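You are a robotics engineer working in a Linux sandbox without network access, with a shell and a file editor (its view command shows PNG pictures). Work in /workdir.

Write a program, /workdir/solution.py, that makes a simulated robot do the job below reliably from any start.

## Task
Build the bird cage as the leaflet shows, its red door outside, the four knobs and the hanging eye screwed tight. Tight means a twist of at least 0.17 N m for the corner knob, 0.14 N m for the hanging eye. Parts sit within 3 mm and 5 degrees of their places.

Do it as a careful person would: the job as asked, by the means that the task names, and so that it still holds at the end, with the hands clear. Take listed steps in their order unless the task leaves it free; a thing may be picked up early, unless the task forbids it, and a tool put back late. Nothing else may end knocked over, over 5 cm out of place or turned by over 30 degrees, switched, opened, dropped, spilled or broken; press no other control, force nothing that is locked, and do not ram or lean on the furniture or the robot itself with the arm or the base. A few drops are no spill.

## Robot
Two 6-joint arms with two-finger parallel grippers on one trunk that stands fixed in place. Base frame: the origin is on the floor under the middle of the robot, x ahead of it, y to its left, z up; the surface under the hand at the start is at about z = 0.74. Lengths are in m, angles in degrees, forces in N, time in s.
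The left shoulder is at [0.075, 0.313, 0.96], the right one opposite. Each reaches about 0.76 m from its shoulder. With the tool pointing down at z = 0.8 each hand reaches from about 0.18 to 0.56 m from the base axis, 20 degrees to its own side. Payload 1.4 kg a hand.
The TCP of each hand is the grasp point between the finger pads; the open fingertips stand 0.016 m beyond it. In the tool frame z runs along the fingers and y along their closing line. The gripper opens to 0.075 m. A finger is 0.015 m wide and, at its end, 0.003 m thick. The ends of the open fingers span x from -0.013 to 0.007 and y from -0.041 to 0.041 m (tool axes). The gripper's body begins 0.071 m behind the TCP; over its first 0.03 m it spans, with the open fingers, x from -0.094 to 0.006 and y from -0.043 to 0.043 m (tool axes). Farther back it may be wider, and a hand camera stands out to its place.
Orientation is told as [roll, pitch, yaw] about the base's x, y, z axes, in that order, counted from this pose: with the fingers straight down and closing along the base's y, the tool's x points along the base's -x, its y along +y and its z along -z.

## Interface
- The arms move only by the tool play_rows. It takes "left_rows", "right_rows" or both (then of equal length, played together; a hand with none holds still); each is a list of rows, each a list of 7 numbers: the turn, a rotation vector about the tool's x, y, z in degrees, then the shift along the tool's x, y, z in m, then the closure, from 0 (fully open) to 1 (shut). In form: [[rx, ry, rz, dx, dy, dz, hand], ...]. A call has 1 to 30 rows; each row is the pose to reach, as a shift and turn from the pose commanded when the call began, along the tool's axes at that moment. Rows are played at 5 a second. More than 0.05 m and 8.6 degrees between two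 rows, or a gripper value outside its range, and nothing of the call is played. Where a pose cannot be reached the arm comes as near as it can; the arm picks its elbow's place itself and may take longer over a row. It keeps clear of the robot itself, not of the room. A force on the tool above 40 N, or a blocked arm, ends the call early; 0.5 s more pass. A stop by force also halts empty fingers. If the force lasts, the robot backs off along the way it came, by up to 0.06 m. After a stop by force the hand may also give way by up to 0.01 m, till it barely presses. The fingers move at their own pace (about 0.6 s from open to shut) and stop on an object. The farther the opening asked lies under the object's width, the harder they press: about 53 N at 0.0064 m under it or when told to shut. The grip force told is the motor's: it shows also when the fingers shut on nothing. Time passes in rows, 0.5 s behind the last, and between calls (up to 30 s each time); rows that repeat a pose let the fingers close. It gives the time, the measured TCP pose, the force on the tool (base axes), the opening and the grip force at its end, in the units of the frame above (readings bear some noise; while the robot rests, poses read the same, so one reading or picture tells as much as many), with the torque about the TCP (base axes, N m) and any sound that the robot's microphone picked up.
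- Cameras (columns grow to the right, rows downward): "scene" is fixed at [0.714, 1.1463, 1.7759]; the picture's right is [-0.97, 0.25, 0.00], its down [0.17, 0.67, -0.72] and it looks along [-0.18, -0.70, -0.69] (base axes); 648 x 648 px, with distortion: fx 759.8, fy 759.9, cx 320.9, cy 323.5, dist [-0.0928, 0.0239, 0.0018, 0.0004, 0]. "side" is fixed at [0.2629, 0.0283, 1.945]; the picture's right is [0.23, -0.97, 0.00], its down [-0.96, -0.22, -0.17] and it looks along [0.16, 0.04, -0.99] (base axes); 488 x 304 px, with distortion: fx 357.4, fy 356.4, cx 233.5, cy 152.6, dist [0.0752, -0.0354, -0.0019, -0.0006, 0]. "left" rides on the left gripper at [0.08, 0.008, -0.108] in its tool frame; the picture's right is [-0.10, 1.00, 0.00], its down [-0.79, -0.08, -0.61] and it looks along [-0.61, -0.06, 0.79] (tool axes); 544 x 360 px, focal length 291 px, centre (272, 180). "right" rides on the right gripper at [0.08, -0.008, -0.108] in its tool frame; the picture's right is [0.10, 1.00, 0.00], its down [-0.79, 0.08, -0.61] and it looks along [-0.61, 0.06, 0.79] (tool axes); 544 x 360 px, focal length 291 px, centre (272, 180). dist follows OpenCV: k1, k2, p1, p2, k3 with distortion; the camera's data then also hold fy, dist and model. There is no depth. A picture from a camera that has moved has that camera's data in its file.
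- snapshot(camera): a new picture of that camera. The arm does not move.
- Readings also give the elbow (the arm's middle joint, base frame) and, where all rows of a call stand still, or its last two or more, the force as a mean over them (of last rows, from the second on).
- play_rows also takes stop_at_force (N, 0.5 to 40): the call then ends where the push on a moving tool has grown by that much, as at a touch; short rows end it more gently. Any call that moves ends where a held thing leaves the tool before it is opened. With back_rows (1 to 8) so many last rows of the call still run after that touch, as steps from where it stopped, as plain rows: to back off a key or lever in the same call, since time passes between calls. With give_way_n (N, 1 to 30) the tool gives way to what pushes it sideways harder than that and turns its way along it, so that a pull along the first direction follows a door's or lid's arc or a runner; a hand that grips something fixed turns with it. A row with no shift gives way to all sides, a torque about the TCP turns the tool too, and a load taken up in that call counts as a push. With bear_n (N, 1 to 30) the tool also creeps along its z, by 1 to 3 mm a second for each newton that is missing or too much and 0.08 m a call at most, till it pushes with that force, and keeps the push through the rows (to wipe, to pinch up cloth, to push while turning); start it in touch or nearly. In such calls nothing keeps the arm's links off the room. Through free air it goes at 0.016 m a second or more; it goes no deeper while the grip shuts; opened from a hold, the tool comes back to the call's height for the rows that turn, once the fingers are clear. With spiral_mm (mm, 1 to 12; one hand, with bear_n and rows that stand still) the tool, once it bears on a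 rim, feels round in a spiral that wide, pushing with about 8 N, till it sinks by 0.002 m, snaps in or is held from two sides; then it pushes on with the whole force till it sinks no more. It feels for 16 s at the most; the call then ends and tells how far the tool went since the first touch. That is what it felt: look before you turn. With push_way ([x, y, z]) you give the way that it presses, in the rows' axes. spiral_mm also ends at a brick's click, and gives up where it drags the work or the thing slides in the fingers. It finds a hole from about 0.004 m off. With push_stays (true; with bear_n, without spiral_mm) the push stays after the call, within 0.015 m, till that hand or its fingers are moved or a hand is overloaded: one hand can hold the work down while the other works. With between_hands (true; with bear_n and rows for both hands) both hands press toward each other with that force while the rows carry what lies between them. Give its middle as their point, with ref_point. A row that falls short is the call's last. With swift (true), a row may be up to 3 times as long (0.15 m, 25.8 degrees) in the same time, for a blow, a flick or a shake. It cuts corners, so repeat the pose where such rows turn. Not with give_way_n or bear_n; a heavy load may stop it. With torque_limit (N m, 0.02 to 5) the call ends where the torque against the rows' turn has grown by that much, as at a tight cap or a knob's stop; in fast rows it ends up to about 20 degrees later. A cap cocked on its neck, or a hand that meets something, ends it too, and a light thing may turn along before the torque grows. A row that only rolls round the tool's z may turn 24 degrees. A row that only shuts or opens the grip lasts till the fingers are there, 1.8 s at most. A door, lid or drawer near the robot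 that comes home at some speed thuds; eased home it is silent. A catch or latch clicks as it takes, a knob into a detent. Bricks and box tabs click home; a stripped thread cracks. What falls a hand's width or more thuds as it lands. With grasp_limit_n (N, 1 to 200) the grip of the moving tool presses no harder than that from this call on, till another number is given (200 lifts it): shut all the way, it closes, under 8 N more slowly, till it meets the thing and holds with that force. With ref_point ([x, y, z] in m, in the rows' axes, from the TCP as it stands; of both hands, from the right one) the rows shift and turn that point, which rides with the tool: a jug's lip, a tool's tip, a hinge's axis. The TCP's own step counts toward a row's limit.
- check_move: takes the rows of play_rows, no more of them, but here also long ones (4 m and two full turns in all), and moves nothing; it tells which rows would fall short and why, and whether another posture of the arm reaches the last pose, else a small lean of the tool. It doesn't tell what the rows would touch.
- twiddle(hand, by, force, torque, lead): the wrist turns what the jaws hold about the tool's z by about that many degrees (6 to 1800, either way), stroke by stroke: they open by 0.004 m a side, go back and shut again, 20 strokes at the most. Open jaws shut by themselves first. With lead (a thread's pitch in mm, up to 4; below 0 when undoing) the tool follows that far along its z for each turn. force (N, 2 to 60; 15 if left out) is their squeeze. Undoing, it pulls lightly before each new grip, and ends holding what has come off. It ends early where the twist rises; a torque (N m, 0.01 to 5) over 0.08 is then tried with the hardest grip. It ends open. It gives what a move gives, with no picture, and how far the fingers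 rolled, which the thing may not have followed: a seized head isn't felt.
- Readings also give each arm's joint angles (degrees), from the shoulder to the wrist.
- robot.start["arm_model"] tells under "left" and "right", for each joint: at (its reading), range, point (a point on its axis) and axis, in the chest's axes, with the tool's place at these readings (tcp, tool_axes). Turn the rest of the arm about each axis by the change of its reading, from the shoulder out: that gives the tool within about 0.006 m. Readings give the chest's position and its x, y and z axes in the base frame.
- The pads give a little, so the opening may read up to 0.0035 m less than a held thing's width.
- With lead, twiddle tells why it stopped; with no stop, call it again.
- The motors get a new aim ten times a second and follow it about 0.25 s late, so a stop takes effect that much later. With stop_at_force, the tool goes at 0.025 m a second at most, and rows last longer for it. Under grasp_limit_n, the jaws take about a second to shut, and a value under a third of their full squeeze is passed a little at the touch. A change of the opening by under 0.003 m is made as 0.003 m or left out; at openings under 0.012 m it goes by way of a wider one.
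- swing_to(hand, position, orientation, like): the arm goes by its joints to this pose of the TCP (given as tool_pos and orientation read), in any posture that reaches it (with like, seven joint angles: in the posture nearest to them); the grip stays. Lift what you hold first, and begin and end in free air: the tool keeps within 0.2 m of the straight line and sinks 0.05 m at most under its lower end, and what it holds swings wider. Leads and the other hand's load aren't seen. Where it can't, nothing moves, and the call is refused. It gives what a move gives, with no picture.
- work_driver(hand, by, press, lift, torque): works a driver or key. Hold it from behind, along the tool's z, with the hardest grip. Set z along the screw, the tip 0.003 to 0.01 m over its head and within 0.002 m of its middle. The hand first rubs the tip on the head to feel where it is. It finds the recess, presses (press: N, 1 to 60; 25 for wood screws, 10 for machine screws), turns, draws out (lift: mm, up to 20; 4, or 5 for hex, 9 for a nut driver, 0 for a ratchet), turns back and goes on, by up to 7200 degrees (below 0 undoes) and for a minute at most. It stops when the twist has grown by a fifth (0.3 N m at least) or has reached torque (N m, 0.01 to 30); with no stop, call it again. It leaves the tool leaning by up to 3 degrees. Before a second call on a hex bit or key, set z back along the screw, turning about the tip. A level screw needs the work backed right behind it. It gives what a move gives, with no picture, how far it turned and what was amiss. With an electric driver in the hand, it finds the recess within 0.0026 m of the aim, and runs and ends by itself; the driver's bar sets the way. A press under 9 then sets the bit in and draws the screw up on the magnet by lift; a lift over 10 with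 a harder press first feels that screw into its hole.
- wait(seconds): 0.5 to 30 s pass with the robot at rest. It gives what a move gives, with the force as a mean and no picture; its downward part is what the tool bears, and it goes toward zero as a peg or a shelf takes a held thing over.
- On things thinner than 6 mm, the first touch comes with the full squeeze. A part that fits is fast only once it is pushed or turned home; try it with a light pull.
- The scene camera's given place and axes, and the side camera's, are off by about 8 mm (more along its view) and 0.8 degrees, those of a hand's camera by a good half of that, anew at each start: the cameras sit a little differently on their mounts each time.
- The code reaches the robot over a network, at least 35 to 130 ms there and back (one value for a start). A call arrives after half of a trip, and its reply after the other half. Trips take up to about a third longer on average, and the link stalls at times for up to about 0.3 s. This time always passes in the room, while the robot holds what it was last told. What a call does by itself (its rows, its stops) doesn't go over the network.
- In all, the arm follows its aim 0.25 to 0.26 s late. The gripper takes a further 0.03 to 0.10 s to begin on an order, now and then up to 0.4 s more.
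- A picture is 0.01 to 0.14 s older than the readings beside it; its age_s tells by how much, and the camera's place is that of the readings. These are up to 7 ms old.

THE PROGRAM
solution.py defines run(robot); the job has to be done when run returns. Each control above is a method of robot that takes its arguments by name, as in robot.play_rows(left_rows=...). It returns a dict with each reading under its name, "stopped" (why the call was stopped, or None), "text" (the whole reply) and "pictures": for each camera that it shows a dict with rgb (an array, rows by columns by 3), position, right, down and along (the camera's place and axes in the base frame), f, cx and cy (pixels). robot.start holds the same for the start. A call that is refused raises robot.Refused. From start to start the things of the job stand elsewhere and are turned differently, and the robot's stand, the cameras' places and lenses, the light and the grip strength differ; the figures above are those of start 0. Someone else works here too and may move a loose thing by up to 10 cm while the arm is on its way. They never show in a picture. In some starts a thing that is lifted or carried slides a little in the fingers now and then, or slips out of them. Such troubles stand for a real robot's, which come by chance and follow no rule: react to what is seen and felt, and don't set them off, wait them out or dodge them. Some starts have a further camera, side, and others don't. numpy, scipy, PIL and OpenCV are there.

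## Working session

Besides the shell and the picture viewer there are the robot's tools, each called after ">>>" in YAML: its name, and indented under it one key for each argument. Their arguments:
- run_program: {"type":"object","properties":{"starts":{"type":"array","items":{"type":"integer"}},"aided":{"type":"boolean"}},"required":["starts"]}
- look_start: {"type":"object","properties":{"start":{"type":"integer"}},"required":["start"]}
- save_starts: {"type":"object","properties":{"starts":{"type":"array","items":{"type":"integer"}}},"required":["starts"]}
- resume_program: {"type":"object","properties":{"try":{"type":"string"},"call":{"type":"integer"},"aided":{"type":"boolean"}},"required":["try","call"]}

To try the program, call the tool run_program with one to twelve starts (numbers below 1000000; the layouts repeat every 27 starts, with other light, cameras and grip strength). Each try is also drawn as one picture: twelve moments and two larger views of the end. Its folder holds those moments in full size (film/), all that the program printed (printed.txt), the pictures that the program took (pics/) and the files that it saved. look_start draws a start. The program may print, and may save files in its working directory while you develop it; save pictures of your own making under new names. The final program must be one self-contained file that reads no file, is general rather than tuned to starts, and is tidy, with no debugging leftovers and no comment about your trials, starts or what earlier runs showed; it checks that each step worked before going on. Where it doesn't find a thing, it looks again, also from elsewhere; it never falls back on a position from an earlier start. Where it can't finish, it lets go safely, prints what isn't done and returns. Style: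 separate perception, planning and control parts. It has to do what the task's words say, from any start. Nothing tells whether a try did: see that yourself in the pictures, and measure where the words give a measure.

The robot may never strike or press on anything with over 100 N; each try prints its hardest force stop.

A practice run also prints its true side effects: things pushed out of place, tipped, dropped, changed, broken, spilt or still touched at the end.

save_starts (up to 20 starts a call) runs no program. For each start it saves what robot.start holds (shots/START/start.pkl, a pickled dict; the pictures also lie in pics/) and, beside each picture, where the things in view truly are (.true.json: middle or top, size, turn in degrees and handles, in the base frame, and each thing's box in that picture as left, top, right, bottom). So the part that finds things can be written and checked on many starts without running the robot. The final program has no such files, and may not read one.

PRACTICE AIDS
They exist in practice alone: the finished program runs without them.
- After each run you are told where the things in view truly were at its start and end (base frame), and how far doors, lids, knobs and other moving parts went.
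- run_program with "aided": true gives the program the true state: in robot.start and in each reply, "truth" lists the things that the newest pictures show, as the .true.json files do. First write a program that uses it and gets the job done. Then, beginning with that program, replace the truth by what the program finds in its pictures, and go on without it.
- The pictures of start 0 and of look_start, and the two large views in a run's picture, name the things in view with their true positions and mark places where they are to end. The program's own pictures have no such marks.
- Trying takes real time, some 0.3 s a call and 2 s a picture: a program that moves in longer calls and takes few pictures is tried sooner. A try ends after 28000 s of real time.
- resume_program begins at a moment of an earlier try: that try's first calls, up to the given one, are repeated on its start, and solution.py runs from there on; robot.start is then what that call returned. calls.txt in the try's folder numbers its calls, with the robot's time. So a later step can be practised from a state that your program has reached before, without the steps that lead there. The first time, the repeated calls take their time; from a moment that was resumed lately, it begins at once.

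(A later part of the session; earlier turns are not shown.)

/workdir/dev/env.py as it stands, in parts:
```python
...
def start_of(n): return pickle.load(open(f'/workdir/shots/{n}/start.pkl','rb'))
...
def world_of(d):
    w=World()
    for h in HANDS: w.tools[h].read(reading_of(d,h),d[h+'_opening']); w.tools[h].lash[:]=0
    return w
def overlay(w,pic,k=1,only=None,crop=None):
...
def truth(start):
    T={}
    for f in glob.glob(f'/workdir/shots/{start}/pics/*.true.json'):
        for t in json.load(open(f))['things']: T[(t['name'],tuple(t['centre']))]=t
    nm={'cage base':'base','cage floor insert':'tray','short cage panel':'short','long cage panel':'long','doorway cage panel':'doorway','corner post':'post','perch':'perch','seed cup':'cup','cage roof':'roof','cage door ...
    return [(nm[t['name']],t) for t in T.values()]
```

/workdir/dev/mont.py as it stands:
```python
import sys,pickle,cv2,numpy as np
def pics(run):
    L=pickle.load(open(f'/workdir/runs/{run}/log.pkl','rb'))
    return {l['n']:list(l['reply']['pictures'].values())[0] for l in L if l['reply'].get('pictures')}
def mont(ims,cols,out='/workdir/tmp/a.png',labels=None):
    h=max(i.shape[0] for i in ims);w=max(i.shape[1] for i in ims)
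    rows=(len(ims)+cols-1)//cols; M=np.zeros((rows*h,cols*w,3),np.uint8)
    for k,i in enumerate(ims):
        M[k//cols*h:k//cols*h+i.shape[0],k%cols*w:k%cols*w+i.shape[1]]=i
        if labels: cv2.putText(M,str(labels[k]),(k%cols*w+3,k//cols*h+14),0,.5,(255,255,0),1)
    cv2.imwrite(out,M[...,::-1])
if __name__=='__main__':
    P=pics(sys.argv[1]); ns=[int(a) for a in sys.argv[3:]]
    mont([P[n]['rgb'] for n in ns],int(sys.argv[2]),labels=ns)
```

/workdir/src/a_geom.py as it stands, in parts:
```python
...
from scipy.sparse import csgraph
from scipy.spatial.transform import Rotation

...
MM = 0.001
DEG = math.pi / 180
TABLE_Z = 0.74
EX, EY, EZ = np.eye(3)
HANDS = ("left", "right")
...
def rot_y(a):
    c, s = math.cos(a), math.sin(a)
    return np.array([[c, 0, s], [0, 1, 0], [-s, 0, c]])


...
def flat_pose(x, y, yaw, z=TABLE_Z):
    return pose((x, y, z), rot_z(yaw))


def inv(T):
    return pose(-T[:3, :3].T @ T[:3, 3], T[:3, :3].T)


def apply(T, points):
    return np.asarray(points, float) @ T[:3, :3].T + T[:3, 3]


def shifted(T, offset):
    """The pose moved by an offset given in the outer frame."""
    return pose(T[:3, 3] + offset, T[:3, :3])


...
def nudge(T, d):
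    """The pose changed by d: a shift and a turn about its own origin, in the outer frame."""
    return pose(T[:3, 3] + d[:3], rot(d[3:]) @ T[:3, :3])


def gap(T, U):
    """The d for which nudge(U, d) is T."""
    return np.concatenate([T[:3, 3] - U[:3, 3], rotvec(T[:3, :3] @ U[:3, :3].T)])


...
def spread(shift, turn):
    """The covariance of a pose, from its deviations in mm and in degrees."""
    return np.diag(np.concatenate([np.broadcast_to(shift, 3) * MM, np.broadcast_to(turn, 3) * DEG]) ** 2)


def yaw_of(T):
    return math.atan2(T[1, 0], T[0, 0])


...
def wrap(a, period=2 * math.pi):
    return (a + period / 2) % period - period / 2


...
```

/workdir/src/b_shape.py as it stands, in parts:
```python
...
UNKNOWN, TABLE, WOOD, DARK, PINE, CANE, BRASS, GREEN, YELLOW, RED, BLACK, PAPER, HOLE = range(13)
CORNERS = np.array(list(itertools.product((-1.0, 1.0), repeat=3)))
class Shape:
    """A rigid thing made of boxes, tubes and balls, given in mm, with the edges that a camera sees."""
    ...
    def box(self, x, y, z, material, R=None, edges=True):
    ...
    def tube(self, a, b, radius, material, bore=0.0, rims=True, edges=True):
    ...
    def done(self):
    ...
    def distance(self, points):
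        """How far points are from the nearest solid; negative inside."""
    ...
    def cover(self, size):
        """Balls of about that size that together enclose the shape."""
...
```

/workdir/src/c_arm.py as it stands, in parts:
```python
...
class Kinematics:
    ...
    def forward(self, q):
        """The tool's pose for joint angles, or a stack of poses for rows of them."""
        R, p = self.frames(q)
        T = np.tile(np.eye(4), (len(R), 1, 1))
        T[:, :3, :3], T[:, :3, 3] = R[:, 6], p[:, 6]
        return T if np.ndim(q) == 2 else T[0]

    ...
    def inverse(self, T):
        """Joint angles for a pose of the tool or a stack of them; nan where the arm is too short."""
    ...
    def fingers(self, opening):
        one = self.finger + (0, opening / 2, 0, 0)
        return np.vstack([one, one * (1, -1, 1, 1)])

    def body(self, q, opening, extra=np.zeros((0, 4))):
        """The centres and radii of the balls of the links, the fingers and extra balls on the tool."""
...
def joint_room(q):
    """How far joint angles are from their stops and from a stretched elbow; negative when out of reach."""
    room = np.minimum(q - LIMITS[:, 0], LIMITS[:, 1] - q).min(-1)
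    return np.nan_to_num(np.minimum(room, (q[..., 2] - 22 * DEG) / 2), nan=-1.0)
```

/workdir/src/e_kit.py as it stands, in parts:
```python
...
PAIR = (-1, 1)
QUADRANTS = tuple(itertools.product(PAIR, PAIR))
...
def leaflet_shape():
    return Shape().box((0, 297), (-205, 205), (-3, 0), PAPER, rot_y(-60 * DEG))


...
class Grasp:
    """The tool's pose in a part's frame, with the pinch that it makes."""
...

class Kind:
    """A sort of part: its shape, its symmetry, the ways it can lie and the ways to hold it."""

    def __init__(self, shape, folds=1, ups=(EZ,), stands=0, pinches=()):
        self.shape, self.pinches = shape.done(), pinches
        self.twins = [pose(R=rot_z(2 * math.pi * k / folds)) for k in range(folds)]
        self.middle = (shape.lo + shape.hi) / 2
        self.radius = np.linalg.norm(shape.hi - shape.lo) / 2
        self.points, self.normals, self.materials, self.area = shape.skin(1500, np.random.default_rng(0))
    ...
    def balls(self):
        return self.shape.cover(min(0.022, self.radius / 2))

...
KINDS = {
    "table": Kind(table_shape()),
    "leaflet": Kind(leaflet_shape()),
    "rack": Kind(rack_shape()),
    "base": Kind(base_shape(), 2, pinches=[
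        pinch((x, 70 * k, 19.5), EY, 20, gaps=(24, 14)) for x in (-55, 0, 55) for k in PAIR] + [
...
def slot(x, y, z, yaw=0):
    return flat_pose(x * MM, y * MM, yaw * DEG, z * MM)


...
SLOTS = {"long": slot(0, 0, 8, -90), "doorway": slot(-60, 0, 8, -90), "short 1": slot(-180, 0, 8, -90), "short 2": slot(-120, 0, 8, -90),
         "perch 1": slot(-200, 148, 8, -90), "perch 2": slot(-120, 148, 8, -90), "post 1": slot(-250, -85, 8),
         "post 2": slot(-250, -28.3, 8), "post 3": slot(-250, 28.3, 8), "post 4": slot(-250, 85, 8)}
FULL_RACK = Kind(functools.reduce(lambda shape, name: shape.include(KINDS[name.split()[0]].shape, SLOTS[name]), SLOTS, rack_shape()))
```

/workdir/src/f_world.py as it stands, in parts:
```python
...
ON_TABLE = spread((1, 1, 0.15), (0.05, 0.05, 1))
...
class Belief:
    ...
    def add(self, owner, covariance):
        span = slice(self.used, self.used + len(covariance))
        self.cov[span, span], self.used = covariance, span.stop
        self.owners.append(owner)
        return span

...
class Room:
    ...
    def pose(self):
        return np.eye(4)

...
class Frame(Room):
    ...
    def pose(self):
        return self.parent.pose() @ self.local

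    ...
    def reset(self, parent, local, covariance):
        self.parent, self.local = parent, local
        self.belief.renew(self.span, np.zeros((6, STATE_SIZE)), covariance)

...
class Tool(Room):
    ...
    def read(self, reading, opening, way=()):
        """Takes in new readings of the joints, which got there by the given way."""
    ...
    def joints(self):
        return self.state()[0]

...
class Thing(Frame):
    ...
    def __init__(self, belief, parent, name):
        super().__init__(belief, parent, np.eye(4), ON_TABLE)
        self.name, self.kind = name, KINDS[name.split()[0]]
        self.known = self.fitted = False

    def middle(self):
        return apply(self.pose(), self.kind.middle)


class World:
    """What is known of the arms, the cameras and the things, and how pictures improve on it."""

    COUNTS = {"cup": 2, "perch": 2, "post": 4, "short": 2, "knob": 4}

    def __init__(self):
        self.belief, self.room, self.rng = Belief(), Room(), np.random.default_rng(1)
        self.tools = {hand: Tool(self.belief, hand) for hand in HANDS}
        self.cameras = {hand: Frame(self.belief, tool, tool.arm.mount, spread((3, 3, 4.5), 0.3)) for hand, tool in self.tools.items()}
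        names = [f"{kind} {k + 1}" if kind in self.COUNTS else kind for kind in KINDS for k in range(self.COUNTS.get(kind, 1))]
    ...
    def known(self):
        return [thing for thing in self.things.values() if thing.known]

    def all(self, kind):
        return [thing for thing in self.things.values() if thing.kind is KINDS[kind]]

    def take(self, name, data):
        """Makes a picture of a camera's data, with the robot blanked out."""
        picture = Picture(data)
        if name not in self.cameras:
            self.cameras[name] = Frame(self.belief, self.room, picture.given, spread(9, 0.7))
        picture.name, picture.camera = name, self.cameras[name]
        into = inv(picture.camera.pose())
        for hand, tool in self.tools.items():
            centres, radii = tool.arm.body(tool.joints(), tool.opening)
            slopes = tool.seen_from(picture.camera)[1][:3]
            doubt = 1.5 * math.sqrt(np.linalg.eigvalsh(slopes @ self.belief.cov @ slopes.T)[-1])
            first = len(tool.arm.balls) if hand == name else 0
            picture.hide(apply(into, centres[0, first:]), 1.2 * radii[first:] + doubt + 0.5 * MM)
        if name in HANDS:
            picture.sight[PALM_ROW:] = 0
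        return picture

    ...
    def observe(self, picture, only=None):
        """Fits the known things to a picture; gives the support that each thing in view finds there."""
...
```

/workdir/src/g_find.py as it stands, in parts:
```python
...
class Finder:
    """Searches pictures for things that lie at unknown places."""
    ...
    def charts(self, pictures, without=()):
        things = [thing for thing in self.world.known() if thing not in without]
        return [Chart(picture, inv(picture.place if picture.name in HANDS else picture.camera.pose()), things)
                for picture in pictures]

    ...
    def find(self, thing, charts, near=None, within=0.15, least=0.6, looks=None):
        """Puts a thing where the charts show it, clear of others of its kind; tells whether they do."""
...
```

```bash
cd /workdir/dev; python - <<'EOF'
s=open('../src/e_kit.py').read()
s=s.replace('''Shape().box((0, 297), (-205, 205), (-3, 0), PAPER, rot_y(-60 * DEG))''','''Shape().box((0, 306), (-211, 211), (-1, 0), PAPER, rot_y(-60 * DEG))''')
open('../src/e_kit.py','w').write(s)
EOF
cat > t.py <<'EOF'
from env import *
ims=[]
for s in map(int,sys.argv[1:]):
    t=time.time(); d=start_of(s); w=world_of(d); F=Finder(w); tr=truth(s)
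    pics=[w.take(n,d['pictures'][n]) for n in ('scene','side') if n in d['pictures']]
    rack=w.things['rack']; ok=F.find(rack,F.charts(pics),looks=FULL_RACK); c=[x['centre'] for n,x in tr if n=='long'][0]
    for n,T in SLOTS.items(): w.things[n].reset(rack,T,spread((.3,.3,.1),(.15,.15,1 if 'perch' not in n else 5))); w.things[n].known=True
    for p in pics: r=w.observe(p)
    tb=w.things['table']; tb.reset(rack,pose((.0055,-.264,0)),spread((10,10,.1),(.02,.02,.2))); tb.known=True
    for p in pics: r=w.observe(p,[tb])
    off=rack.pose()[:2,3]-c[:2]; out=f'{s} '
    for names in (['leaflet','base','tray'],['roof'],['cup 1','cup 2','door','eye','knob 1','knob 2','knob 3','knob 4']):
        ch=F.charts(pics)
        for n in names:
            th=w.things[n]; ok=F.find(th,ch)
            if ok: r=[w.observe(p,[th]).get(th,0) for p in pics]
            e=[np.linalg.norm(th.middle()[:2]-x['centre'][:2]-(rack.pose()[:2,3]-c[:2])) for m,x in tr if m==n.split()[0]]
            out+=f"{n[:2]}:{F.scores[0] if F.scores else -9:.1f}"+(f"/{min(e)*1e3:.0f}" if e and ok else '')+' '
            if n=='door' and ok: out+='(%.0f) '%(wrap(yaw_of(th.pose())-[x['yaw'] for m,x in tr if m=='door'][0]*DEG)/DEG)
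    print(out,round(time.time()-t),flush=True)
    ims+=[overlay(w,p,only=[n for n in w.things if n not in SLOTS]) for p in pics[:1]]
    cv2.imwrite(f'../tmp/acq{s}.png',ims[-1][...,::-1])
EOF
(python t.py $(seq 0 13) > ../tmp/o1.txt &  python t.py $(seq 14 26) > ../tmp/o2.txt; wait); cat ../tmp/o1.txt ../tmp/o2.txt
```

```text
0 le:19.4 ba:13.7/0 tr:7.7/2 ro:13.0/1 cu:5.7/4 cu:5.3/4 do:4.2/0 (0) ey:2.4 kn:4.2 kn:3.3 kn:2.0 kn:2.2  6
1 le:19.0 ba:13.3/1 tr:7.1/6 ro:12.6/5 cu:5.7/7 cu:3.0/7 do:6.1/4 (0) ey:1.0 kn:3.8 kn:3.6 kn:3.7 kn:3.2  5
2 le:19.0 ba:12.9/1 tr:5.6/1 ro:10.2/1 cu:6.8/1 cu:5.3/3 do:5.5/1 (0) ey:3.9 kn:4.4 kn:3.1 kn:3.2 kn:3.1  6
3 le:19.5 ba:10.1/2 tr:11.4/2 ro:11.8/3 cu:4.7/6 cu:3.7/2 do:5.3/3 (-1) ey:3.2 kn:3.3 kn:2.4 kn:2.0 kn:0.2  6
4 le:21.9 ba:13.9/0 tr:6.2/1 ro:12.0/1 cu:5.5/2 cu:0.4 do:8.6/1 (-1) ey:2.3 kn:3.6 kn:2.3 kn:3.0 kn:2.7  6
5 le:6.9 ba:10.3/1 tr:3.5/2 ro:8.4/2 cu:0.7/302 cu:0.9/317 do:8.2/1 (1) ey:1.1 kn:4.1 kn:2.0 kn:1.3 kn:1.0  6
6 le:20.5 ba:12.6/2 tr:9.3/5 ro:14.1/4 cu:4.9/4 cu:3.9/5 do:6.5/2 (1) ey:2.1 kn:3.1 kn:2.7 kn:1.9 kn:2.2  6
7 le:19.1 ba:12.0/2 tr:9.0/3 ro:13.4/3 cu:5.8/6 cu:5.2/7 do:8.5/0 (-1) ey:3.5 kn:3.3 kn:1.9 kn:0.8 kn:0.7  7
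8 le:20.0 ba:12.3/0 tr:6.7/1 ro:12.7/1 cu:5.6/2 cu:2.0/1 do:4.7/1 (1) ey:3.9 kn:2.9 kn:3.1 kn:2.0 kn:1.7  6
9 le:19.9 ba:9.1/2 tr:11.5/2 ro:13.2/2 cu:4.8/3 cu:4.9/3 do:6.0/1 (-0) ey:1.1 kn:4.3 kn:2.0 kn:2.5 kn:1.9  7
10 le:20.4 ba:12.2/0 tr:11.8/2 ro:13.7/1 cu:4.6/2 cu:1.8/4 do:4.8/2 (-0) ey:2.9 kn:3.6 kn:2.7 kn:2.4 kn:2.1  6
11 le:20.7 ba:10.4/2 tr:9.1/4 ro:12.8/3 cu:5.3/4 cu:1.8/6 do:7.4/1 (-0) ey:3.1 kn:3.8 kn:3.3 kn:3.0 kn:3.2  6
12 le:20.2 ba:10.3/4 tr:5.7/8 ro:10.1/7 cu:4.9/11 cu:4.8/10 do:2.6/7 (-3) ey:1.4 kn:3.1 kn:2.4 kn:0.6 kn:0.4  6
13 le:18.3 ba:13.5/1 tr:7.5/1 ro:12.8/2 cu:6.0/2 cu:5.5/3 do:5.4/8 (-7) ey:1.1 kn:3.5 kn:3.2 kn:2.7 kn:1.8  6
14 le:20.4 ba:13.4/2 tr:5.9/5 ro:12.6/2 cu:5.4/4 cu:3.2/5 do:9.2/1 (-0) ey:2.6 kn:3.6 kn:4.1 kn:3.0 kn:2.6  6
15 le:20.1 ba:11.9/1 tr:9.2/3 ro:13.5/2 cu:5.5/6 cu:4.2/4 do:9.5/1 (1) ey:3.2 kn:2.7 kn:3.4 kn:2.7 kn:1.8  6
16 le:19.8 ba:11.2/2 tr:9.9/4 ro:13.0/4 cu:5.6/7 cu:5.4/5 do:3.9/2 (-1) ey:1.0 kn:2.9 kn:1.9 kn:2.3 kn:1.6  6
17 le:21.3 ba:12.0/2 tr:8.7/4 ro:13.0/4 cu:5.3/6 cu:5.2/6 do:6.7/3 (1) ey:3.6 kn:3.7 kn:3.7 kn:2.2 kn:1.7  6
18 le:21.6 ba:9.9/1 tr:5.6/2 ro:11.3/1 cu:5.4/4 cu:4.8/4 do:7.0/1 (2) ey:2.3 kn:2.0 kn:2.3 kn:2.4 kn:0.1  6
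19 le:18.6 ba:9.4/337 tr:7.9/2 ro:6.5/339 cu:5.1/2 cu:3.9/2 do:6.8/3 (1) ey:1.8 kn:2.7 kn:2.5 kn:1.6 kn:1.6  6
20 le:19.4 ba:7.5/0 tr:4.2/5 ro:4.8/1 cu:5.7/2 cu:2.3/2 do:8.8/1 (-0) ey:1.4 kn:3.4 kn:2.9 kn:1.5 kn:0.3  6
21 le:15.2 ba:6.9/2 tr:10.6/3 ro:9.3/3 cu:3.3/4 cu:2.7/4 do:7.2/1 (2) ey:0.6 kn:4.2 kn:3.6 kn:2.5 kn:2.6  6
22 le:11.8 ba:11.7/3 tr:7.1/6 ro:10.4/6 cu:-0.2 cu:0.7/517 do:5.9/1 (-3) ey:-0.6 kn:2.7 kn:2.2 kn:1.0 kn:0.9  6
23 le:18.3 ba:10.5/1 tr:11.1/2 ro:13.2/2 cu:5.0/4 cu:4.4/4 do:6.2/2 (0) ey:0.9 kn:2.9 kn:2.4 kn:2.0 kn:0.4  6
24 le:21.2 ba:14.1/1 tr:9.8/4 ro:13.0/3 cu:6.1/4 cu:5.6/5 do:9.9/2 (-0) ey:3.7 kn:3.6 kn:3.6 kn:1.9 kn:1.8  7
25 le:19.6 ba:14.4/1 tr:7.4/3 ro:12.3/2 cu:6.1/5 cu:5.8/2 do:10.5/1 (-0) ey:3.0 kn:3.8 kn:2.7 kn:3.4 kn:2.9  6
26 le:19.3 ba:13.1/1 tr:7.9/3 ro:11.3/2 cu:4.8/4 cu:2.5/3 do:7.4/2 (0) ey:2.7 kn:3.5 kn:3.1 kn:2.7 kn:2.1  6
```

```bash
cd /workdir/src; python - <<'EOF'
s=open('e_kit.py').read()
s=s.replace("return self.shape.cover(min(0.022, self.radius / 2))","return self.shape.cover(min(0.015, self.radius / 2.5))")
s+='''# Where the parts belong: in the base's frame, with the doorway on its -y side.
SEATS = {"tray": [slot(0, 0, 14)], "cup": [slot(60 * k, -31 * k, 17.8) for k in PAIR],
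         "perch": [slot(28 * k, 22 * k, 17.8, 90) for k in PAIR], "post": [slot(100 * k, 70 * j, 14) for k, j in QUADRANTS],
         "short": [slot(100 * k, 0, 22.4, 90) for k in PAIR], "long": [slot(0, 70, 22.4)], "doorway": [slot(0, -70, 22.4)],
         "door": [slot(0, -75.5, 30.4)], "roof": [slot(0, 0, 174)], "eye": [slot(0, 0, 226.5)],
         "knob": [slot(100 * k, 70 * j, 181.1) for k, j in QUADRANTS]}
# The table's block with the walls behind it, in the table's frame; the robot's stand; all that may stand on the table.
SURROUNDS = (Shape().box((-350, 350), (-600, 600), (-700, -20), TABLE).box((350, 450), (-900, 900), (-700, 900), TABLE)
             .box((-900, 450), (-700, -600), (-700, 900), TABLE).done())
STAND = Shape().box((-130, 150), (-460, 460), (0, 895), BLACK).tube((-50, 0, 0), (-50, 0, 1900), 50, BLACK).done()
UNSEEN = Shape().box((240, 1000), (-900, 900), (0, 945), TABLE).box((700, 1000), (-900, 900), (0, 1030), TABLE).done()
'''
open('e_kit.py','w').write(s)
EOF
cat > h_plan.py <<'EOF'


# ---------------------------------------------------------------------------- planning

SWEEP = np.array([0.45, 0.45, 0.35, 0.25, 0.2, 0.12])  # how far the hand goes per radian of each joint
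MARGIN, STANDOFF, FAR = 0.014, 0.05, 0.05
NO_LOAD = np.zeros((0, 4))


def other(hand):
    return HANDS[hand == "left"]


def travel(a, b):
    return np.linalg.norm((a - b) * SWEEP, axis=-1)


def carried(kind, T):
    """The balls that enclose a part at the pose T."""
    return np.column_stack([apply(T, kind.balls[:, :3]), kind.balls[:, 3]])


def backed(tool, distance):
    return tool @ pose(-distance * EZ)


def line(start, end, count):
    """Poses that go evenly from one to another."""
    return np.array([nudge(start, gap(end, start) * share) for share in np.linspace(0, 1, count)])


class Space:
    """The solids, and the balls of an arm, that something has to keep clear of."""

    def __init__(self, placed, centres=np.zeros((0, 3)), radii=np.zeros(0)):
        self.placed, self.centres, self.radii = placed, centres, radii
        corners = np.array([apply(T, (s.lo + s.hi + CORNERS * (s.hi - s.lo)) / 2) for s, T in placed]).reshape(-1, 8, 3)
        self.lo, self.hi, self.into = corners.min(1), corners.max(1), [inv(T) for _, T in placed]

    def gaps(self, centres, radii, far=FAR):
        """For each row of balls the least gap, as far as it is under the given distance."""
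        points, radii = centres.reshape(-1, 3), np.tile(radii, len(centres))
        least, reach = np.full(len(points), far), radii[:, None] + far
        lo, hi = points - reach, points + reach
        for i in np.flatnonzero(((self.lo < hi.max(0)) & (self.hi > lo.min(0))).all(1)):
            near = np.flatnonzero(((lo < self.hi[i]) & (hi > self.lo[i])).all(1))
            if len(near):
                least[near] = np.minimum(least[near], self.placed[i][0].distance(apply(self.into[i], points[near])) - radii[near])
        if len(self.centres):
            near = np.flatnonzero(((lo < self.centres.max(0) + 0.05) & (hi > self.centres.min(0) - 0.05)).all(1))
            least[near] = np.minimum(least[near], (cdist(points[near], self.centres) - self.radii).min(1) - radii[near])
        return least.reshape(len(centres), -1).min(1)

    def clearance(self, arm, q, opening, load=NO_LOAD, far=FAR):
        """For rows of joint angles, how far an arm and its load are from the rest and from each other."""
        centres, radii = arm.body(q, opening, load)
        links, hand = np.flatnonzero(arm.link < 3), np.r_[np.flatnonzero(arm.link == 6), len(radii) - len(load):len(radii):5]
        apart = np.linalg.norm(centres[:, links, None] - centres[:, None, hand], axis=3) - radii[links, None] - radii[hand]
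        return np.minimum(self.gaps(centres, radii, far), apart.min((1, 2)))


Site = collections.namedtuple("Site", "pose lift kind")  # a place for a part, and how far above it the part is free
Hold = collections.namedtuple("Hold", "hand grasp")


class Planner:
    """Finds free paths, and chains of holds that take a part from where it is to where it should be."""

    def __init__(self, world):
        self.world, self.rng, self.surveyed = world, np.random.default_rng(2), False

    def space(self, without=(), arm=None, poses=None):
        """All that is known but some things, and with one of the arms, as it stands or at given joint angles."""
        placed = [(thing.kind.shape, thing.pose()) for thing in self.world.known() if thing not in without
                  and (not isinstance(thing.parent, Tool) or thing.parent.hand == arm)]
        placed.append((STAND, np.eye(4)))
        if self.world.things["table"].known:
            placed.append((SURROUNDS, self.world.things["table"].pose()))
        if not self.surveyed:
            placed.append((UNSEEN, np.eye(4)))
        if arm is None:
            return Space(placed)
        tool = self.world.tools[arm]
        centres, radii = tool.arm.body(tool.joints() if poses is None else poses, tool.opening)
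        return Space(placed, centres.reshape(-1, 3), np.tile(radii * 1.15, len(centres)))

    def load(self, hand):
        thing = self.world.held(hand)
        return carried(thing.kind, thing.local) if thing else NO_LOAD

    def effort(self, hand, q):
        """A cost that grows toward the joints' limits and is infinite beyond them."""
        room = joint_room(q - self.world.tools[hand].errors[0]) / DEG
        return np.where(room > 3, 1.5 * np.exp(-(np.maximum(room, 3) - 3) / 5), np.inf)

    def path(self, hand, goal):
        """Joint angles between which the arm can go straight to get to the goal, or None."""
        tool, space, load = self.world.tools[hand], self.space(arm=other(hand)), self.load(hand)
        ends = np.array([tool.joints(), goal])
        tight = space.clearance(tool.arm, ends, tool.opening, load)
        wanted = MARGIN + (0.012 if len(load) > 100 else 0)

        def free(a, b):
            q = np.linspace(a, b, int(travel(a, b) / 0.012) + 2)
            need = np.minimum(wanted, (tight - 0.002 + 0.2 * travel(q[:, None], ends)).min(1))
            return all((space.clearance(tool.arm, q[k::4], tool.opening, load, wanted + MM) >= need[k::4]).all()
                       for k in (2, 0, 1, 3) if k < len(q))

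        if free(*ends):
            return ends
        for count in (60, 250, 700):
            nodes = np.vstack([ends, self.waypoints(hand, ends, count)])
            fine = np.concatenate([space.clearance(tool.arm, part, tool.opening, load) for part in np.array_split(nodes, 12)])
            nodes = nodes[(fine > np.minimum(wanted, tight.max())) | (np.arange(len(nodes)) < 2)]
            costs, sound = travel(nodes[:, None], nodes) + 0.03, set()
            for _ in range(count * 2):
                way = shortest(costs, 0, 1)
                if way is None:
                    break
                legs = sorted(zip(way, way[1:]), key=lambda leg: min(leg) > 1)
                bad = next((leg for leg in legs if leg not in sound and not (free(*nodes[list(leg)]) and not sound.add(leg))), None)
                if bad is None:
                    return nodes[way]
                costs[bad] = costs[bad[::-1]] = np.inf
        return None

    def waypoints(self, hand, ends, count):
        """Joint angles to try a path through: above and round its ends, and scattered between them."""
        arm = self.world.tools[hand].arm
        steps = [(0, 0, z) for z in (0.03, 0.06, 0.1, 0.15)] + [(-0.05, 0, 0.02), (0, 0.06, 0.02), (0, -0.06, 0.02)]
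        near = [shifted(T, step) for T in arm.forward(ends) for step in steps]
        near += [backed(T, distance) for T in arm.forward(ends) for distance in (0.04, 0.09)]
        between = ends[0] + (ends[1] - ends[0]) * self.rng.choice((0, 0.2, 0.4, 0.6, 0.8, 1), (count, 1))
        between += self.rng.uniform(0.1, 1, (count, 1)) * (self.rng.normal(size=(count, 6)) * (15, 12, 14, 16, 14, 18)
                                                           + (0, -16, 2, -14, 0, 0)) * DEG
        nodes = np.vstack([arm.inverse(np.array(near)), between])
        return nodes[np.isfinite(self.effort(hand, nodes))]

    def site(self, thing, T, kind="seat"):
        """A site at the pose T, with the lift that frees the part from what stands round it."""
        balls, lifts = carried(thing.kind, T), np.arange(0.03, 0.24, 0.01)
        gaps = self.space([thing]).gaps(balls[:, :3] + lifts[:, None, None] * EZ, balls[:, 3], 0.007)
        return Site(T, lifts[gaps.argmax()], kind)

    def reach(self, hand, grasps, sites):
        """The cost of each grasp at each site, as far as the joints and the table allow it."""
        arm = self.world.tools[hand].arm
        tools = np.array([site.pose for site in sites]) @ np.array([grasp.tool for grasp in grasps])[:, None]
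        lifts = np.broadcast_to([site.lift for site in sites], tools.shape[:2])
        balls = np.vstack([arm.balls[arm.link == 6], arm.finger[:2]])
        lowest = (tools[..., 2, :3] @ balls[:, :3].T - balls[:, 3]).min(-1) + tools[..., 2, 3]
        cost = np.where(lowest > TABLE_Z, 0.0, np.inf)
        for back, up in ((0, 0), (0, 1), (STANDOFF, 0)):
            open_ = np.isfinite(cost)
            poses = backed(tools[open_], back)
            poses[:, 2, 3] += up * lifts[open_]
            cost[open_] = np.maximum(cost[open_], self.effort(hand, arm.inverse(poses)))
        return cost

    def access(self, space, hold, site):
        """A cost for the tightness of going to a grasp at a site and lifting from it; infinite where it touches."""
        arm, grasp = self.world.tools[hold.hand].arm, hold.grasp
        tool = site.pose @ grasp.tool
        near = space.clearance(arm, arm.inverse(line(tool, backed(tool, STANDOFF), 4)), grasp.opening, far=0.015).min()
        if near > 0.002 and site.lift:
            q = arm.inverse(line(tool, shifted(tool, site.lift * EZ), int(site.lift / 0.025) + 2)[1:])
            near = min(near, space.clearance(arm, q, grasp.width, far=0.015).min())
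        return 1.5 * math.exp(-(near - 0.002) / 0.004) if near > 0.002 else math.inf

    def passing(self, space, giver, taker, site):
        """Whether one hand can take a part from the other at a site."""
        for mover, still in ((taker, giver), (giver, taker)):
            arm = self.world.tools[still.hand].arm
            centres, radii = arm.body(arm.inverse(site.pose @ still.grasp.tool), still.grasp.width)
            if self.access(Space(space.placed, centres[0], radii * 1.1 + 0.002), mover, site) == math.inf:
                return False
        return True

    def choices(self, thing, sites, hands):
        """All holds that reach one of the sites, with their costs there."""
        holds, costs = [], []
        for hand in hands:
            cost = self.reach(hand, thing.kind.grasps, sites) + np.array([grasp.cost for grasp in thing.kind.grasps])[:, None]
            chosen = np.flatnonzero(np.isfinite(cost).any(1))
            holds += [Hold(hand, thing.kind.grasps[i]) for i in chosen]
            costs.append(cost[chosen])
        return holds, np.vstack(costs)

    def table(self, holds, sites):
        """The cost of each hold at each site."""
        cost = np.empty((len(holds), len(sites)))
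        for hand in {hold.hand for hold in holds} if sites else ():
            rows = [i for i, hold in enumerate(holds) if hold.hand == hand]
            cost[rows] = self.reach(hand, [holds[i].grasp for i in rows], sites)
        return cost

    def route(self, thing, goals, hands=HANDS, liking=None):
        """The cost of a way for a thing to one of the goal sites, and its legs: each a hold and the site it leads to."""
        space, start = self.space([thing]), self.site(thing, thing.pose(), "start")
        access = functools.cache(lambda hold, k: self.access(space, hold, goals[k] if k >= 0 else start) if k >= 0 or not held else 0)
        held = isinstance(thing.parent, Tool)
        firsts, first_costs = ([self.world.hold(thing)], np.zeros((1, 1))) if held else self.choices(thing, [start], hands)

        def at_goals(holds):
            return self.table(holds, goals) + (liking(holds, goals) if liking and holds else 0)

        totals, best = first_costs + at_goals(firsts), (math.inf, None)
        for i, k in zip(*np.unravel_index(np.argsort(totals, axis=None), totals.shape)):
            if totals[i, k] >= best[0] - 0.2 or access.cache_info().currsize > 900:
                break
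            if access(firsts[i], -1) < math.inf:
                best = min(best, (totals[i, k] + access(firsts[i], -1) + access(firsts[i], k), [(firsts[i], goals[k])]),
                           key=lambda option: option[0])
        if best[0] < 6:
            return best
        lasts = self.choices(thing, goals, hands)[0]
        last_costs = at_goals(lasts) + np.array([hold.grasp.cost for hold in lasts]).reshape(-1, 1)
        entries = self.usable(firsts, first_costs, lambda hold, k: access(hold, -1))
        exits = self.usable(lasts, last_costs, access)
        return min(best, self.relay(thing, space, entries, exits, goals, hands), key=lambda option: option[0])

    def usable(self, holds, costs, access):
        """A varied choice of the holds that are free at a site: for each its cost and that site's number."""
        found, tries = {}, collections.Counter()
        order = np.argsort(costs + self.rng.uniform(0, 2.5, costs.shape), axis=None)
        for i, k in zip(*np.unravel_index(order[:np.isfinite(costs).sum()], costs.shape)):
            hold = holds[i]
            if hold not in found and tries[hold.hand] < 400:
                tries[hold.hand] += 1
                if access(hold, k) < math.inf:
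                    found[hold] = (costs[i, k] + access(hold, k), k)
                    tries[hold.hand] += 6
        return found

    def relay(self, thing, space, entries, exits, goals, hands):
        """The cheapest chain of holds from an entry to an exit, changing on the table or between the hands."""
        if not entries or not exits:
            return math.inf, None
        grasps = thing.kind.grasps
        spare = [Hold(hand, grasps[i]) for hand in hands for i in self.rng.permutation(len(grasps))[:90]]
        holds = list(dict.fromkeys([*entries, *exits, *spare]))
        rests, airs = self.resting_sites(thing, space), self.air_sites(thing, space) if len(hands) == 2 else []
        at_rest, in_air = self.table(holds, rests), self.table(holds, airs)
        apart, n = self.hands_apart(holds), len(holds)
        own = np.array([hold.grasp.cost for hold in holds])
        costs = np.full((n + 2, n + 2), np.inf)
        costs[n, :n] = [entries.get(hold, (np.inf,))[0] + 0.01 for hold in holds]
        costs[:n, n + 1] = [exits.get(hold, (np.inf,))[0] - hold.grasp.cost + 0.01 for hold in holds]
        free = functools.cache(lambda i, k: self.access(space, holds[i], rests[k]) < 1.2)
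        by_table, by_air = soft_least(at_rest) + 3, soft_least(in_air) + apart + 3.5
        for _ in range(300):
            costs[:n, :n] = np.minimum(by_table, by_air) + own
            way, legs = shortest(costs, n, n + 1), []
            if way is None:
                break
            for i, j in zip(way[1:-2], way[2:-1]):
                links, table, sites = (by_table, at_rest, rests) if by_table[i, j] < by_air[i, j] else (by_air, in_air, airs)
                both = table[i] + table[j]
                site = next((sites[k] for k in np.argsort(both)[:min(6, np.isfinite(both).sum())] if (
                    free(i, k) and free(j, k) if sites is rests else self.passing(space, holds[i], holds[j], sites[k]))), None)
                if site is None:
                    links[i, j] = np.inf
                    costs[n, i] += 0.1
                    costs[j, n + 1] += 0.1
                    break
                legs.append((holds[i], site))
            else:
                last = holds[way[-2]]
                return costs[way[:-1], way[1:]].sum(), legs + [(last, goals[exits[last][1]])]
        return math.inf, None

    def hands_apart(self, holds):
        """For each pair of holds a cost for the nearness of the hands; infinite for the same hand or where they meet."""
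        arm = self.world.tools["left"].arm
        shapes = [np.vstack([arm.balls[arm.link == 6], arm.fingers(hold.grasp.opening)[::2]]) for hold in holds]
        centres = np.array([apply(hold.grasp.tool, balls[:, :3]) for hold, balls in zip(holds, shapes)])
        radii, left = shapes[0][:, 3], np.array([hold.hand == "left" for hold in holds])
        cost = np.full((len(holds), len(holds)), np.inf)
        for i in np.flatnonzero(left) if not left.all() else ():
            gaps = (cdist(centres[~left].reshape(-1, 3), centres[i]) - radii).min(1).reshape(-1, len(radii)) - radii
            cost[i, ~left] = cost[~left, i] = np.where(gaps.min(1) > 0.005, 3 * np.exp(-gaps.min(1) / 0.008), np.inf)
        return cost

    def resting_sites(self, thing, space, avoid=lambda balls: 0.0, count=400):
        """Free places on the table where the thing can be set down."""
        kind, table = thing.kind, self.world.things["table"].pose()
        spots = []
        for x, y in itertools.product(np.arange(0.3, 0.64, 0.03), np.arange(-0.5, 0.62, 0.03)) if kind.stands else ():
            inside = KINDS["table"].shape.hi[:2] - np.abs(apply(inv(table), (x, y, TABLE_Z))[:2])
            spots += [(x, y)] if inside.min() > 0.6 * kind.radius + 0.02 else []
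        sites = []
        for _ in range(count * 8 if spots else 0):
            stand = kind.stands[self.rng.integers(len(kind.stands))]
            T = flat_pose(*spots[self.rng.integers(len(spots))], self.rng.uniform(-math.pi, math.pi)) @ stand
            balls = carried(kind, T)[::1 + len(kind.balls) // 60]
            if len(sites) < count and space.gaps(balls[None, :, :3] + (0, 0, 0.0), balls[:, 3] * 0, 0.03)[0] > -1:
                sites.append(Site(T, 0.04, "table"))
        return sites

    def air_sites(self, thing, space, count=700):
        """Free places in the air, between the arms, for a handover."""
        kind, sites = thing.kind, []
        upright = Rotation.from_rotvec(self.rng.normal(size=(count // 2, 3)) * 0.3) * Rotation.from_euler(
            "z", self.rng.uniform(0, 2 * math.pi, count // 2))
        for R in np.concatenate([upright.as_matrix(), Rotation.random(count, self.rng).as_matrix()]):
            middle = self.rng.uniform((0.33, -0.12, 0.88), (0.55, 0.12, 1.15))
            if space.gaps(middle[None, None], np.array([kind.radius]))[0] > 0.03:
                sites.append(Site(pose(middle - R @ kind.middle, R), 0.0, "air"))
        return sites


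def soft_least(costs):
    """For each pair of rows, about the least sum of their costs in one column."""
    odds = np.exp(-3 * costs).astype(np.float32)
    with np.errstate(divide="ignore"):
        return np.maximum(-np.log(odds @ odds.T).astype(float) / 3 + 1, 0)


def shortest(costs, start, end):
    """The nodes on the cheapest way through a table of costs, or None."""
    distances, before = csgraph.dijkstra(np.where(np.isfinite(costs), costs, 0), indices=start, return_predecessors=True)
    way = [end]
    while np.isfinite(distances[end]) and way[0] != start:
        way.insert(0, before[way[0]])
    return way if np.isfinite(distances[end]) else None
EOF
python - <<'EOF'
s=open('h_plan.py').read()
a=s.index('    def resting_sites('); b=s.index('    def air_sites(')
s=s[:a]+'''    def resting_sites(self, thing, count=400):
        """Free places on the table where the thing can be set down."""
        kind, table = thing.kind, self.world.things["table"]
        if not kind.stands:
            return []
        space, places = self.space([thing, table]), self.rng.uniform((0.28, -0.5, -math.pi), (0.64, 0.62, math.pi), (3000, 3))
        poses = np.array([flat_pose(*place) @ kind.stands[self.rng.integers(len(kind.stands))] for place in places])
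        balls = kind.balls[np.linspace(0, len(kind.balls) - 1, 40).astype(int)]
        centres = balls[:, :3] @ poses[:, :3, :3].transpose(0, 2, 1) + poses[:, None, :3, 3]
        inside = (np.abs(apply(inv(table.pose()), centres)) < table.kind.shape.hi - 0.025)[..., :2].all((1, 2))
        centres[..., 2] = np.maximum(centres[..., 2], TABLE_Z + 0.012)
        clear = space.gaps(centres[inside], balls[:, 3] * 0, 0.031) > 0.03
        return [Site(T, 0.04, "table") for T in poses[inside][clear][:count]]

'''+s[b:]
s=s.replace("self.resting_sites(thing, space), self.air","self.resting_sites(thing), self.air")
open('h_plan.py','w').write(s)
s=open('e_kit.py').read()
s=s.replace("(-700, -20), TABLE)","(-700, -25), TABLE)")
open('e_kit.py','w').write(s)
s=open('a_geom.py').read()
s=s.replace("from scipy.spatial.transform","from scipy.spatial.distance import cdist\nfrom scipy.spatial.transform")
open('a_geom.py','w').write(s)
s=open('f_world.py').read()
s=s.replace('''    def take(self, name, data):''','''    def held(self, hand):
        return next((thing for thing in self.known() if thing.parent is self.tools[hand]), None)

    def hold(self, thing):
        """The hold that a hand has on a thing, as it now sits in the fingers."""
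        return Hold(thing.parent.hand, Grasp(inv(thing.local), thing.grasp.hold, thing.grasp.opening, 0.0))

    def take(self, name, data):''')
s=s.replace("        self.known = self.fitted = False\n","        self.known, self.fitted, self.grasp = False, False, None\n")
open('f_world.py','w').write(s)
s=open('h_plan.py').read()
s=s.replace('''Hold = collections.namedtuple("Hold", "hand grasp")\n''','')
open('h_plan.py','w').write(s)
s=open('e_kit.py').read()
s=s.replace('''class Kind:''','''Hold = collections.namedtuple("Hold", "hand grasp")


class Kind:''')
open('e_kit.py','w').write(s)
s=open('c_arm.py').read()
s=s.replace("    return np.nan_to_num(np.minimum(room, (q[..., 2] - 22 * DEG) / 2), nan=-1.0)",
"    straight = np.minimum(q[..., 2] - 22 * DEG, 75 * DEG - np.abs(q[..., 4] - math.pi / 2)) / 2\n    return np.nan_to_num(np.minimum(room, straight), nan=-1.0)")
s=s.replace("from their stops and from a stretched elbow","from their stops and from a stretched elbow or wrist")
open('c_arm.py','w').write(s)
EOF
cd ../dev; cat >> env.py <<'EOF'
def ideal(rack=(.63,.33)):
    w=World()
    def put(n,T,par=None): t=w.things[n]; t.reset(par or w.room,T,ON_TABLE); t.known=True; return t
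    r=put('rack',flat_pose(*rack,0)); put('table',pose((.0055,-.264,0)),r); put('leaflet',flat_pose(rack[0]+.13,rack[1]-.31,0))
    for n,T in SLOTS.items(): put(n,T,r)
    for t in w.tools.values(): t.arm.foot[:3,:3]=np.eye(3)
    w.put=put; P=Planner(w); P.surveyed=True
    return w,P
def show(legs):
    if not legs: return 'NONE'
    o=[]
    for h,s in legs:
        T=s.pose@h.grasp.tool; o.append(f"{h.hand[0]}{(h.grasp.centre*1e3).round().astype(int).tolist()}p{math.degrees(math.acos(-T[2,2])):.0f}>{s.kind}".replace(' ',''))
    return ' '.join(o)
EOF
cat > t.py <<'EOF'
from env import *
rx,ry,bx,by,yaw=map(float,sys.argv[1:])
w,P=ideal((rx,ry)); base=w.put('base',flat_pose(bx,by,yaw*DEG))
w.put('tray',flat_pose(.42,by-.26,0.2)); w.put('roof',flat_pose(.62,-.25,1.57)); w.put('cup 1',flat_pose(.4,-.45,0)); w.put('cup 2',flat_pose(.5,-.45,0))
w.put('door',flat_pose(.5,ry+.26,1.0)@KINDS['door'].rests[0])
used=set()
for n in ['tray','cup 1','cup 2','perch 1','perch 2','post 1','post 2','post 3','post 4','short 1','short 2','doorway','long','door','roof']:
    th=w.things[n]; k=n.split()[0]; t=time.time(); goals=[]; idx=[]
    for i,S in enumerate(SEATS[k]):
        if (k,i) in used: continue
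        s=P.site(th,base.pose()@S); goals+=[s._replace(pose=s.pose@tw) for tw in th.kind.twins]; idx+=[i]*len(th.kind.twins)
        if k=='post': break
    c,legs=P.route(th,goals); i=idx[[g is legs[-1][1] for g in goals].index(True)] if legs else idx[0]; used.add((k,i))
    print(n,round(c,1),show(legs),'lift',round(P.site(th,th.pose()).lift,2),round(goals[0].lift,2),round(time.time()-t,1))
    w.put(n,SEATS[k][i],base)
EOF
python t.py .63 .33 .42 .07 -90
```

```text
tray 0.4 r[-28,-22,19]p30>seat lift 0.03 0.03 0.7
cup 1 1.2 r[0,0,21]p0>seat lift 0.03 0.03 2.7
cup 2 1.0 r[0,0,21]p30>seat lift 0.03 0.03 0.8
perch 1 0.3 l[0,0,73]p15>seat lift 0.03 0.04 0.1
perch 2 0.5 l[0,0,73]p30>seat lift 0.03 0.04 0.0
post 1 0.6 l[0,0,125]p30>seat lift 0.05 0.2 0.2
post 2 2.9 l[0,0,145]p30>seat lift 0.05 0.2 0.2
post 3 0.7 l[0,0,125]p45>seat lift 0.05 0.2 0.0
post 4 6.3 l[0,0,145]p72>air r[0,0,105]p45>seat lift 0.05 0.2 1.3
short 1 0.6 l[0,0,144]p30>seat lift 0.05 0.18 0.3
short 2 8.7 l[17,0,144]p81>air r[-17,0,144]p75>seat lift 0.05 0.18 1.2
doorway 7.9 l[0,0,104]p66>air r[54,0,144]p45>seat lift 0.05 0.18 1.3
long 9.3 l[0,0,104]p68>air r[54,0,144]p60>seat lift 0.05 0.18 1.1
door 7.8 l[0,0,56]p101>air r[0,-14,59]p30>seat lift 0.03 0.16 1.1
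roof inf NONE lift 0.03 0.04 0.5
```

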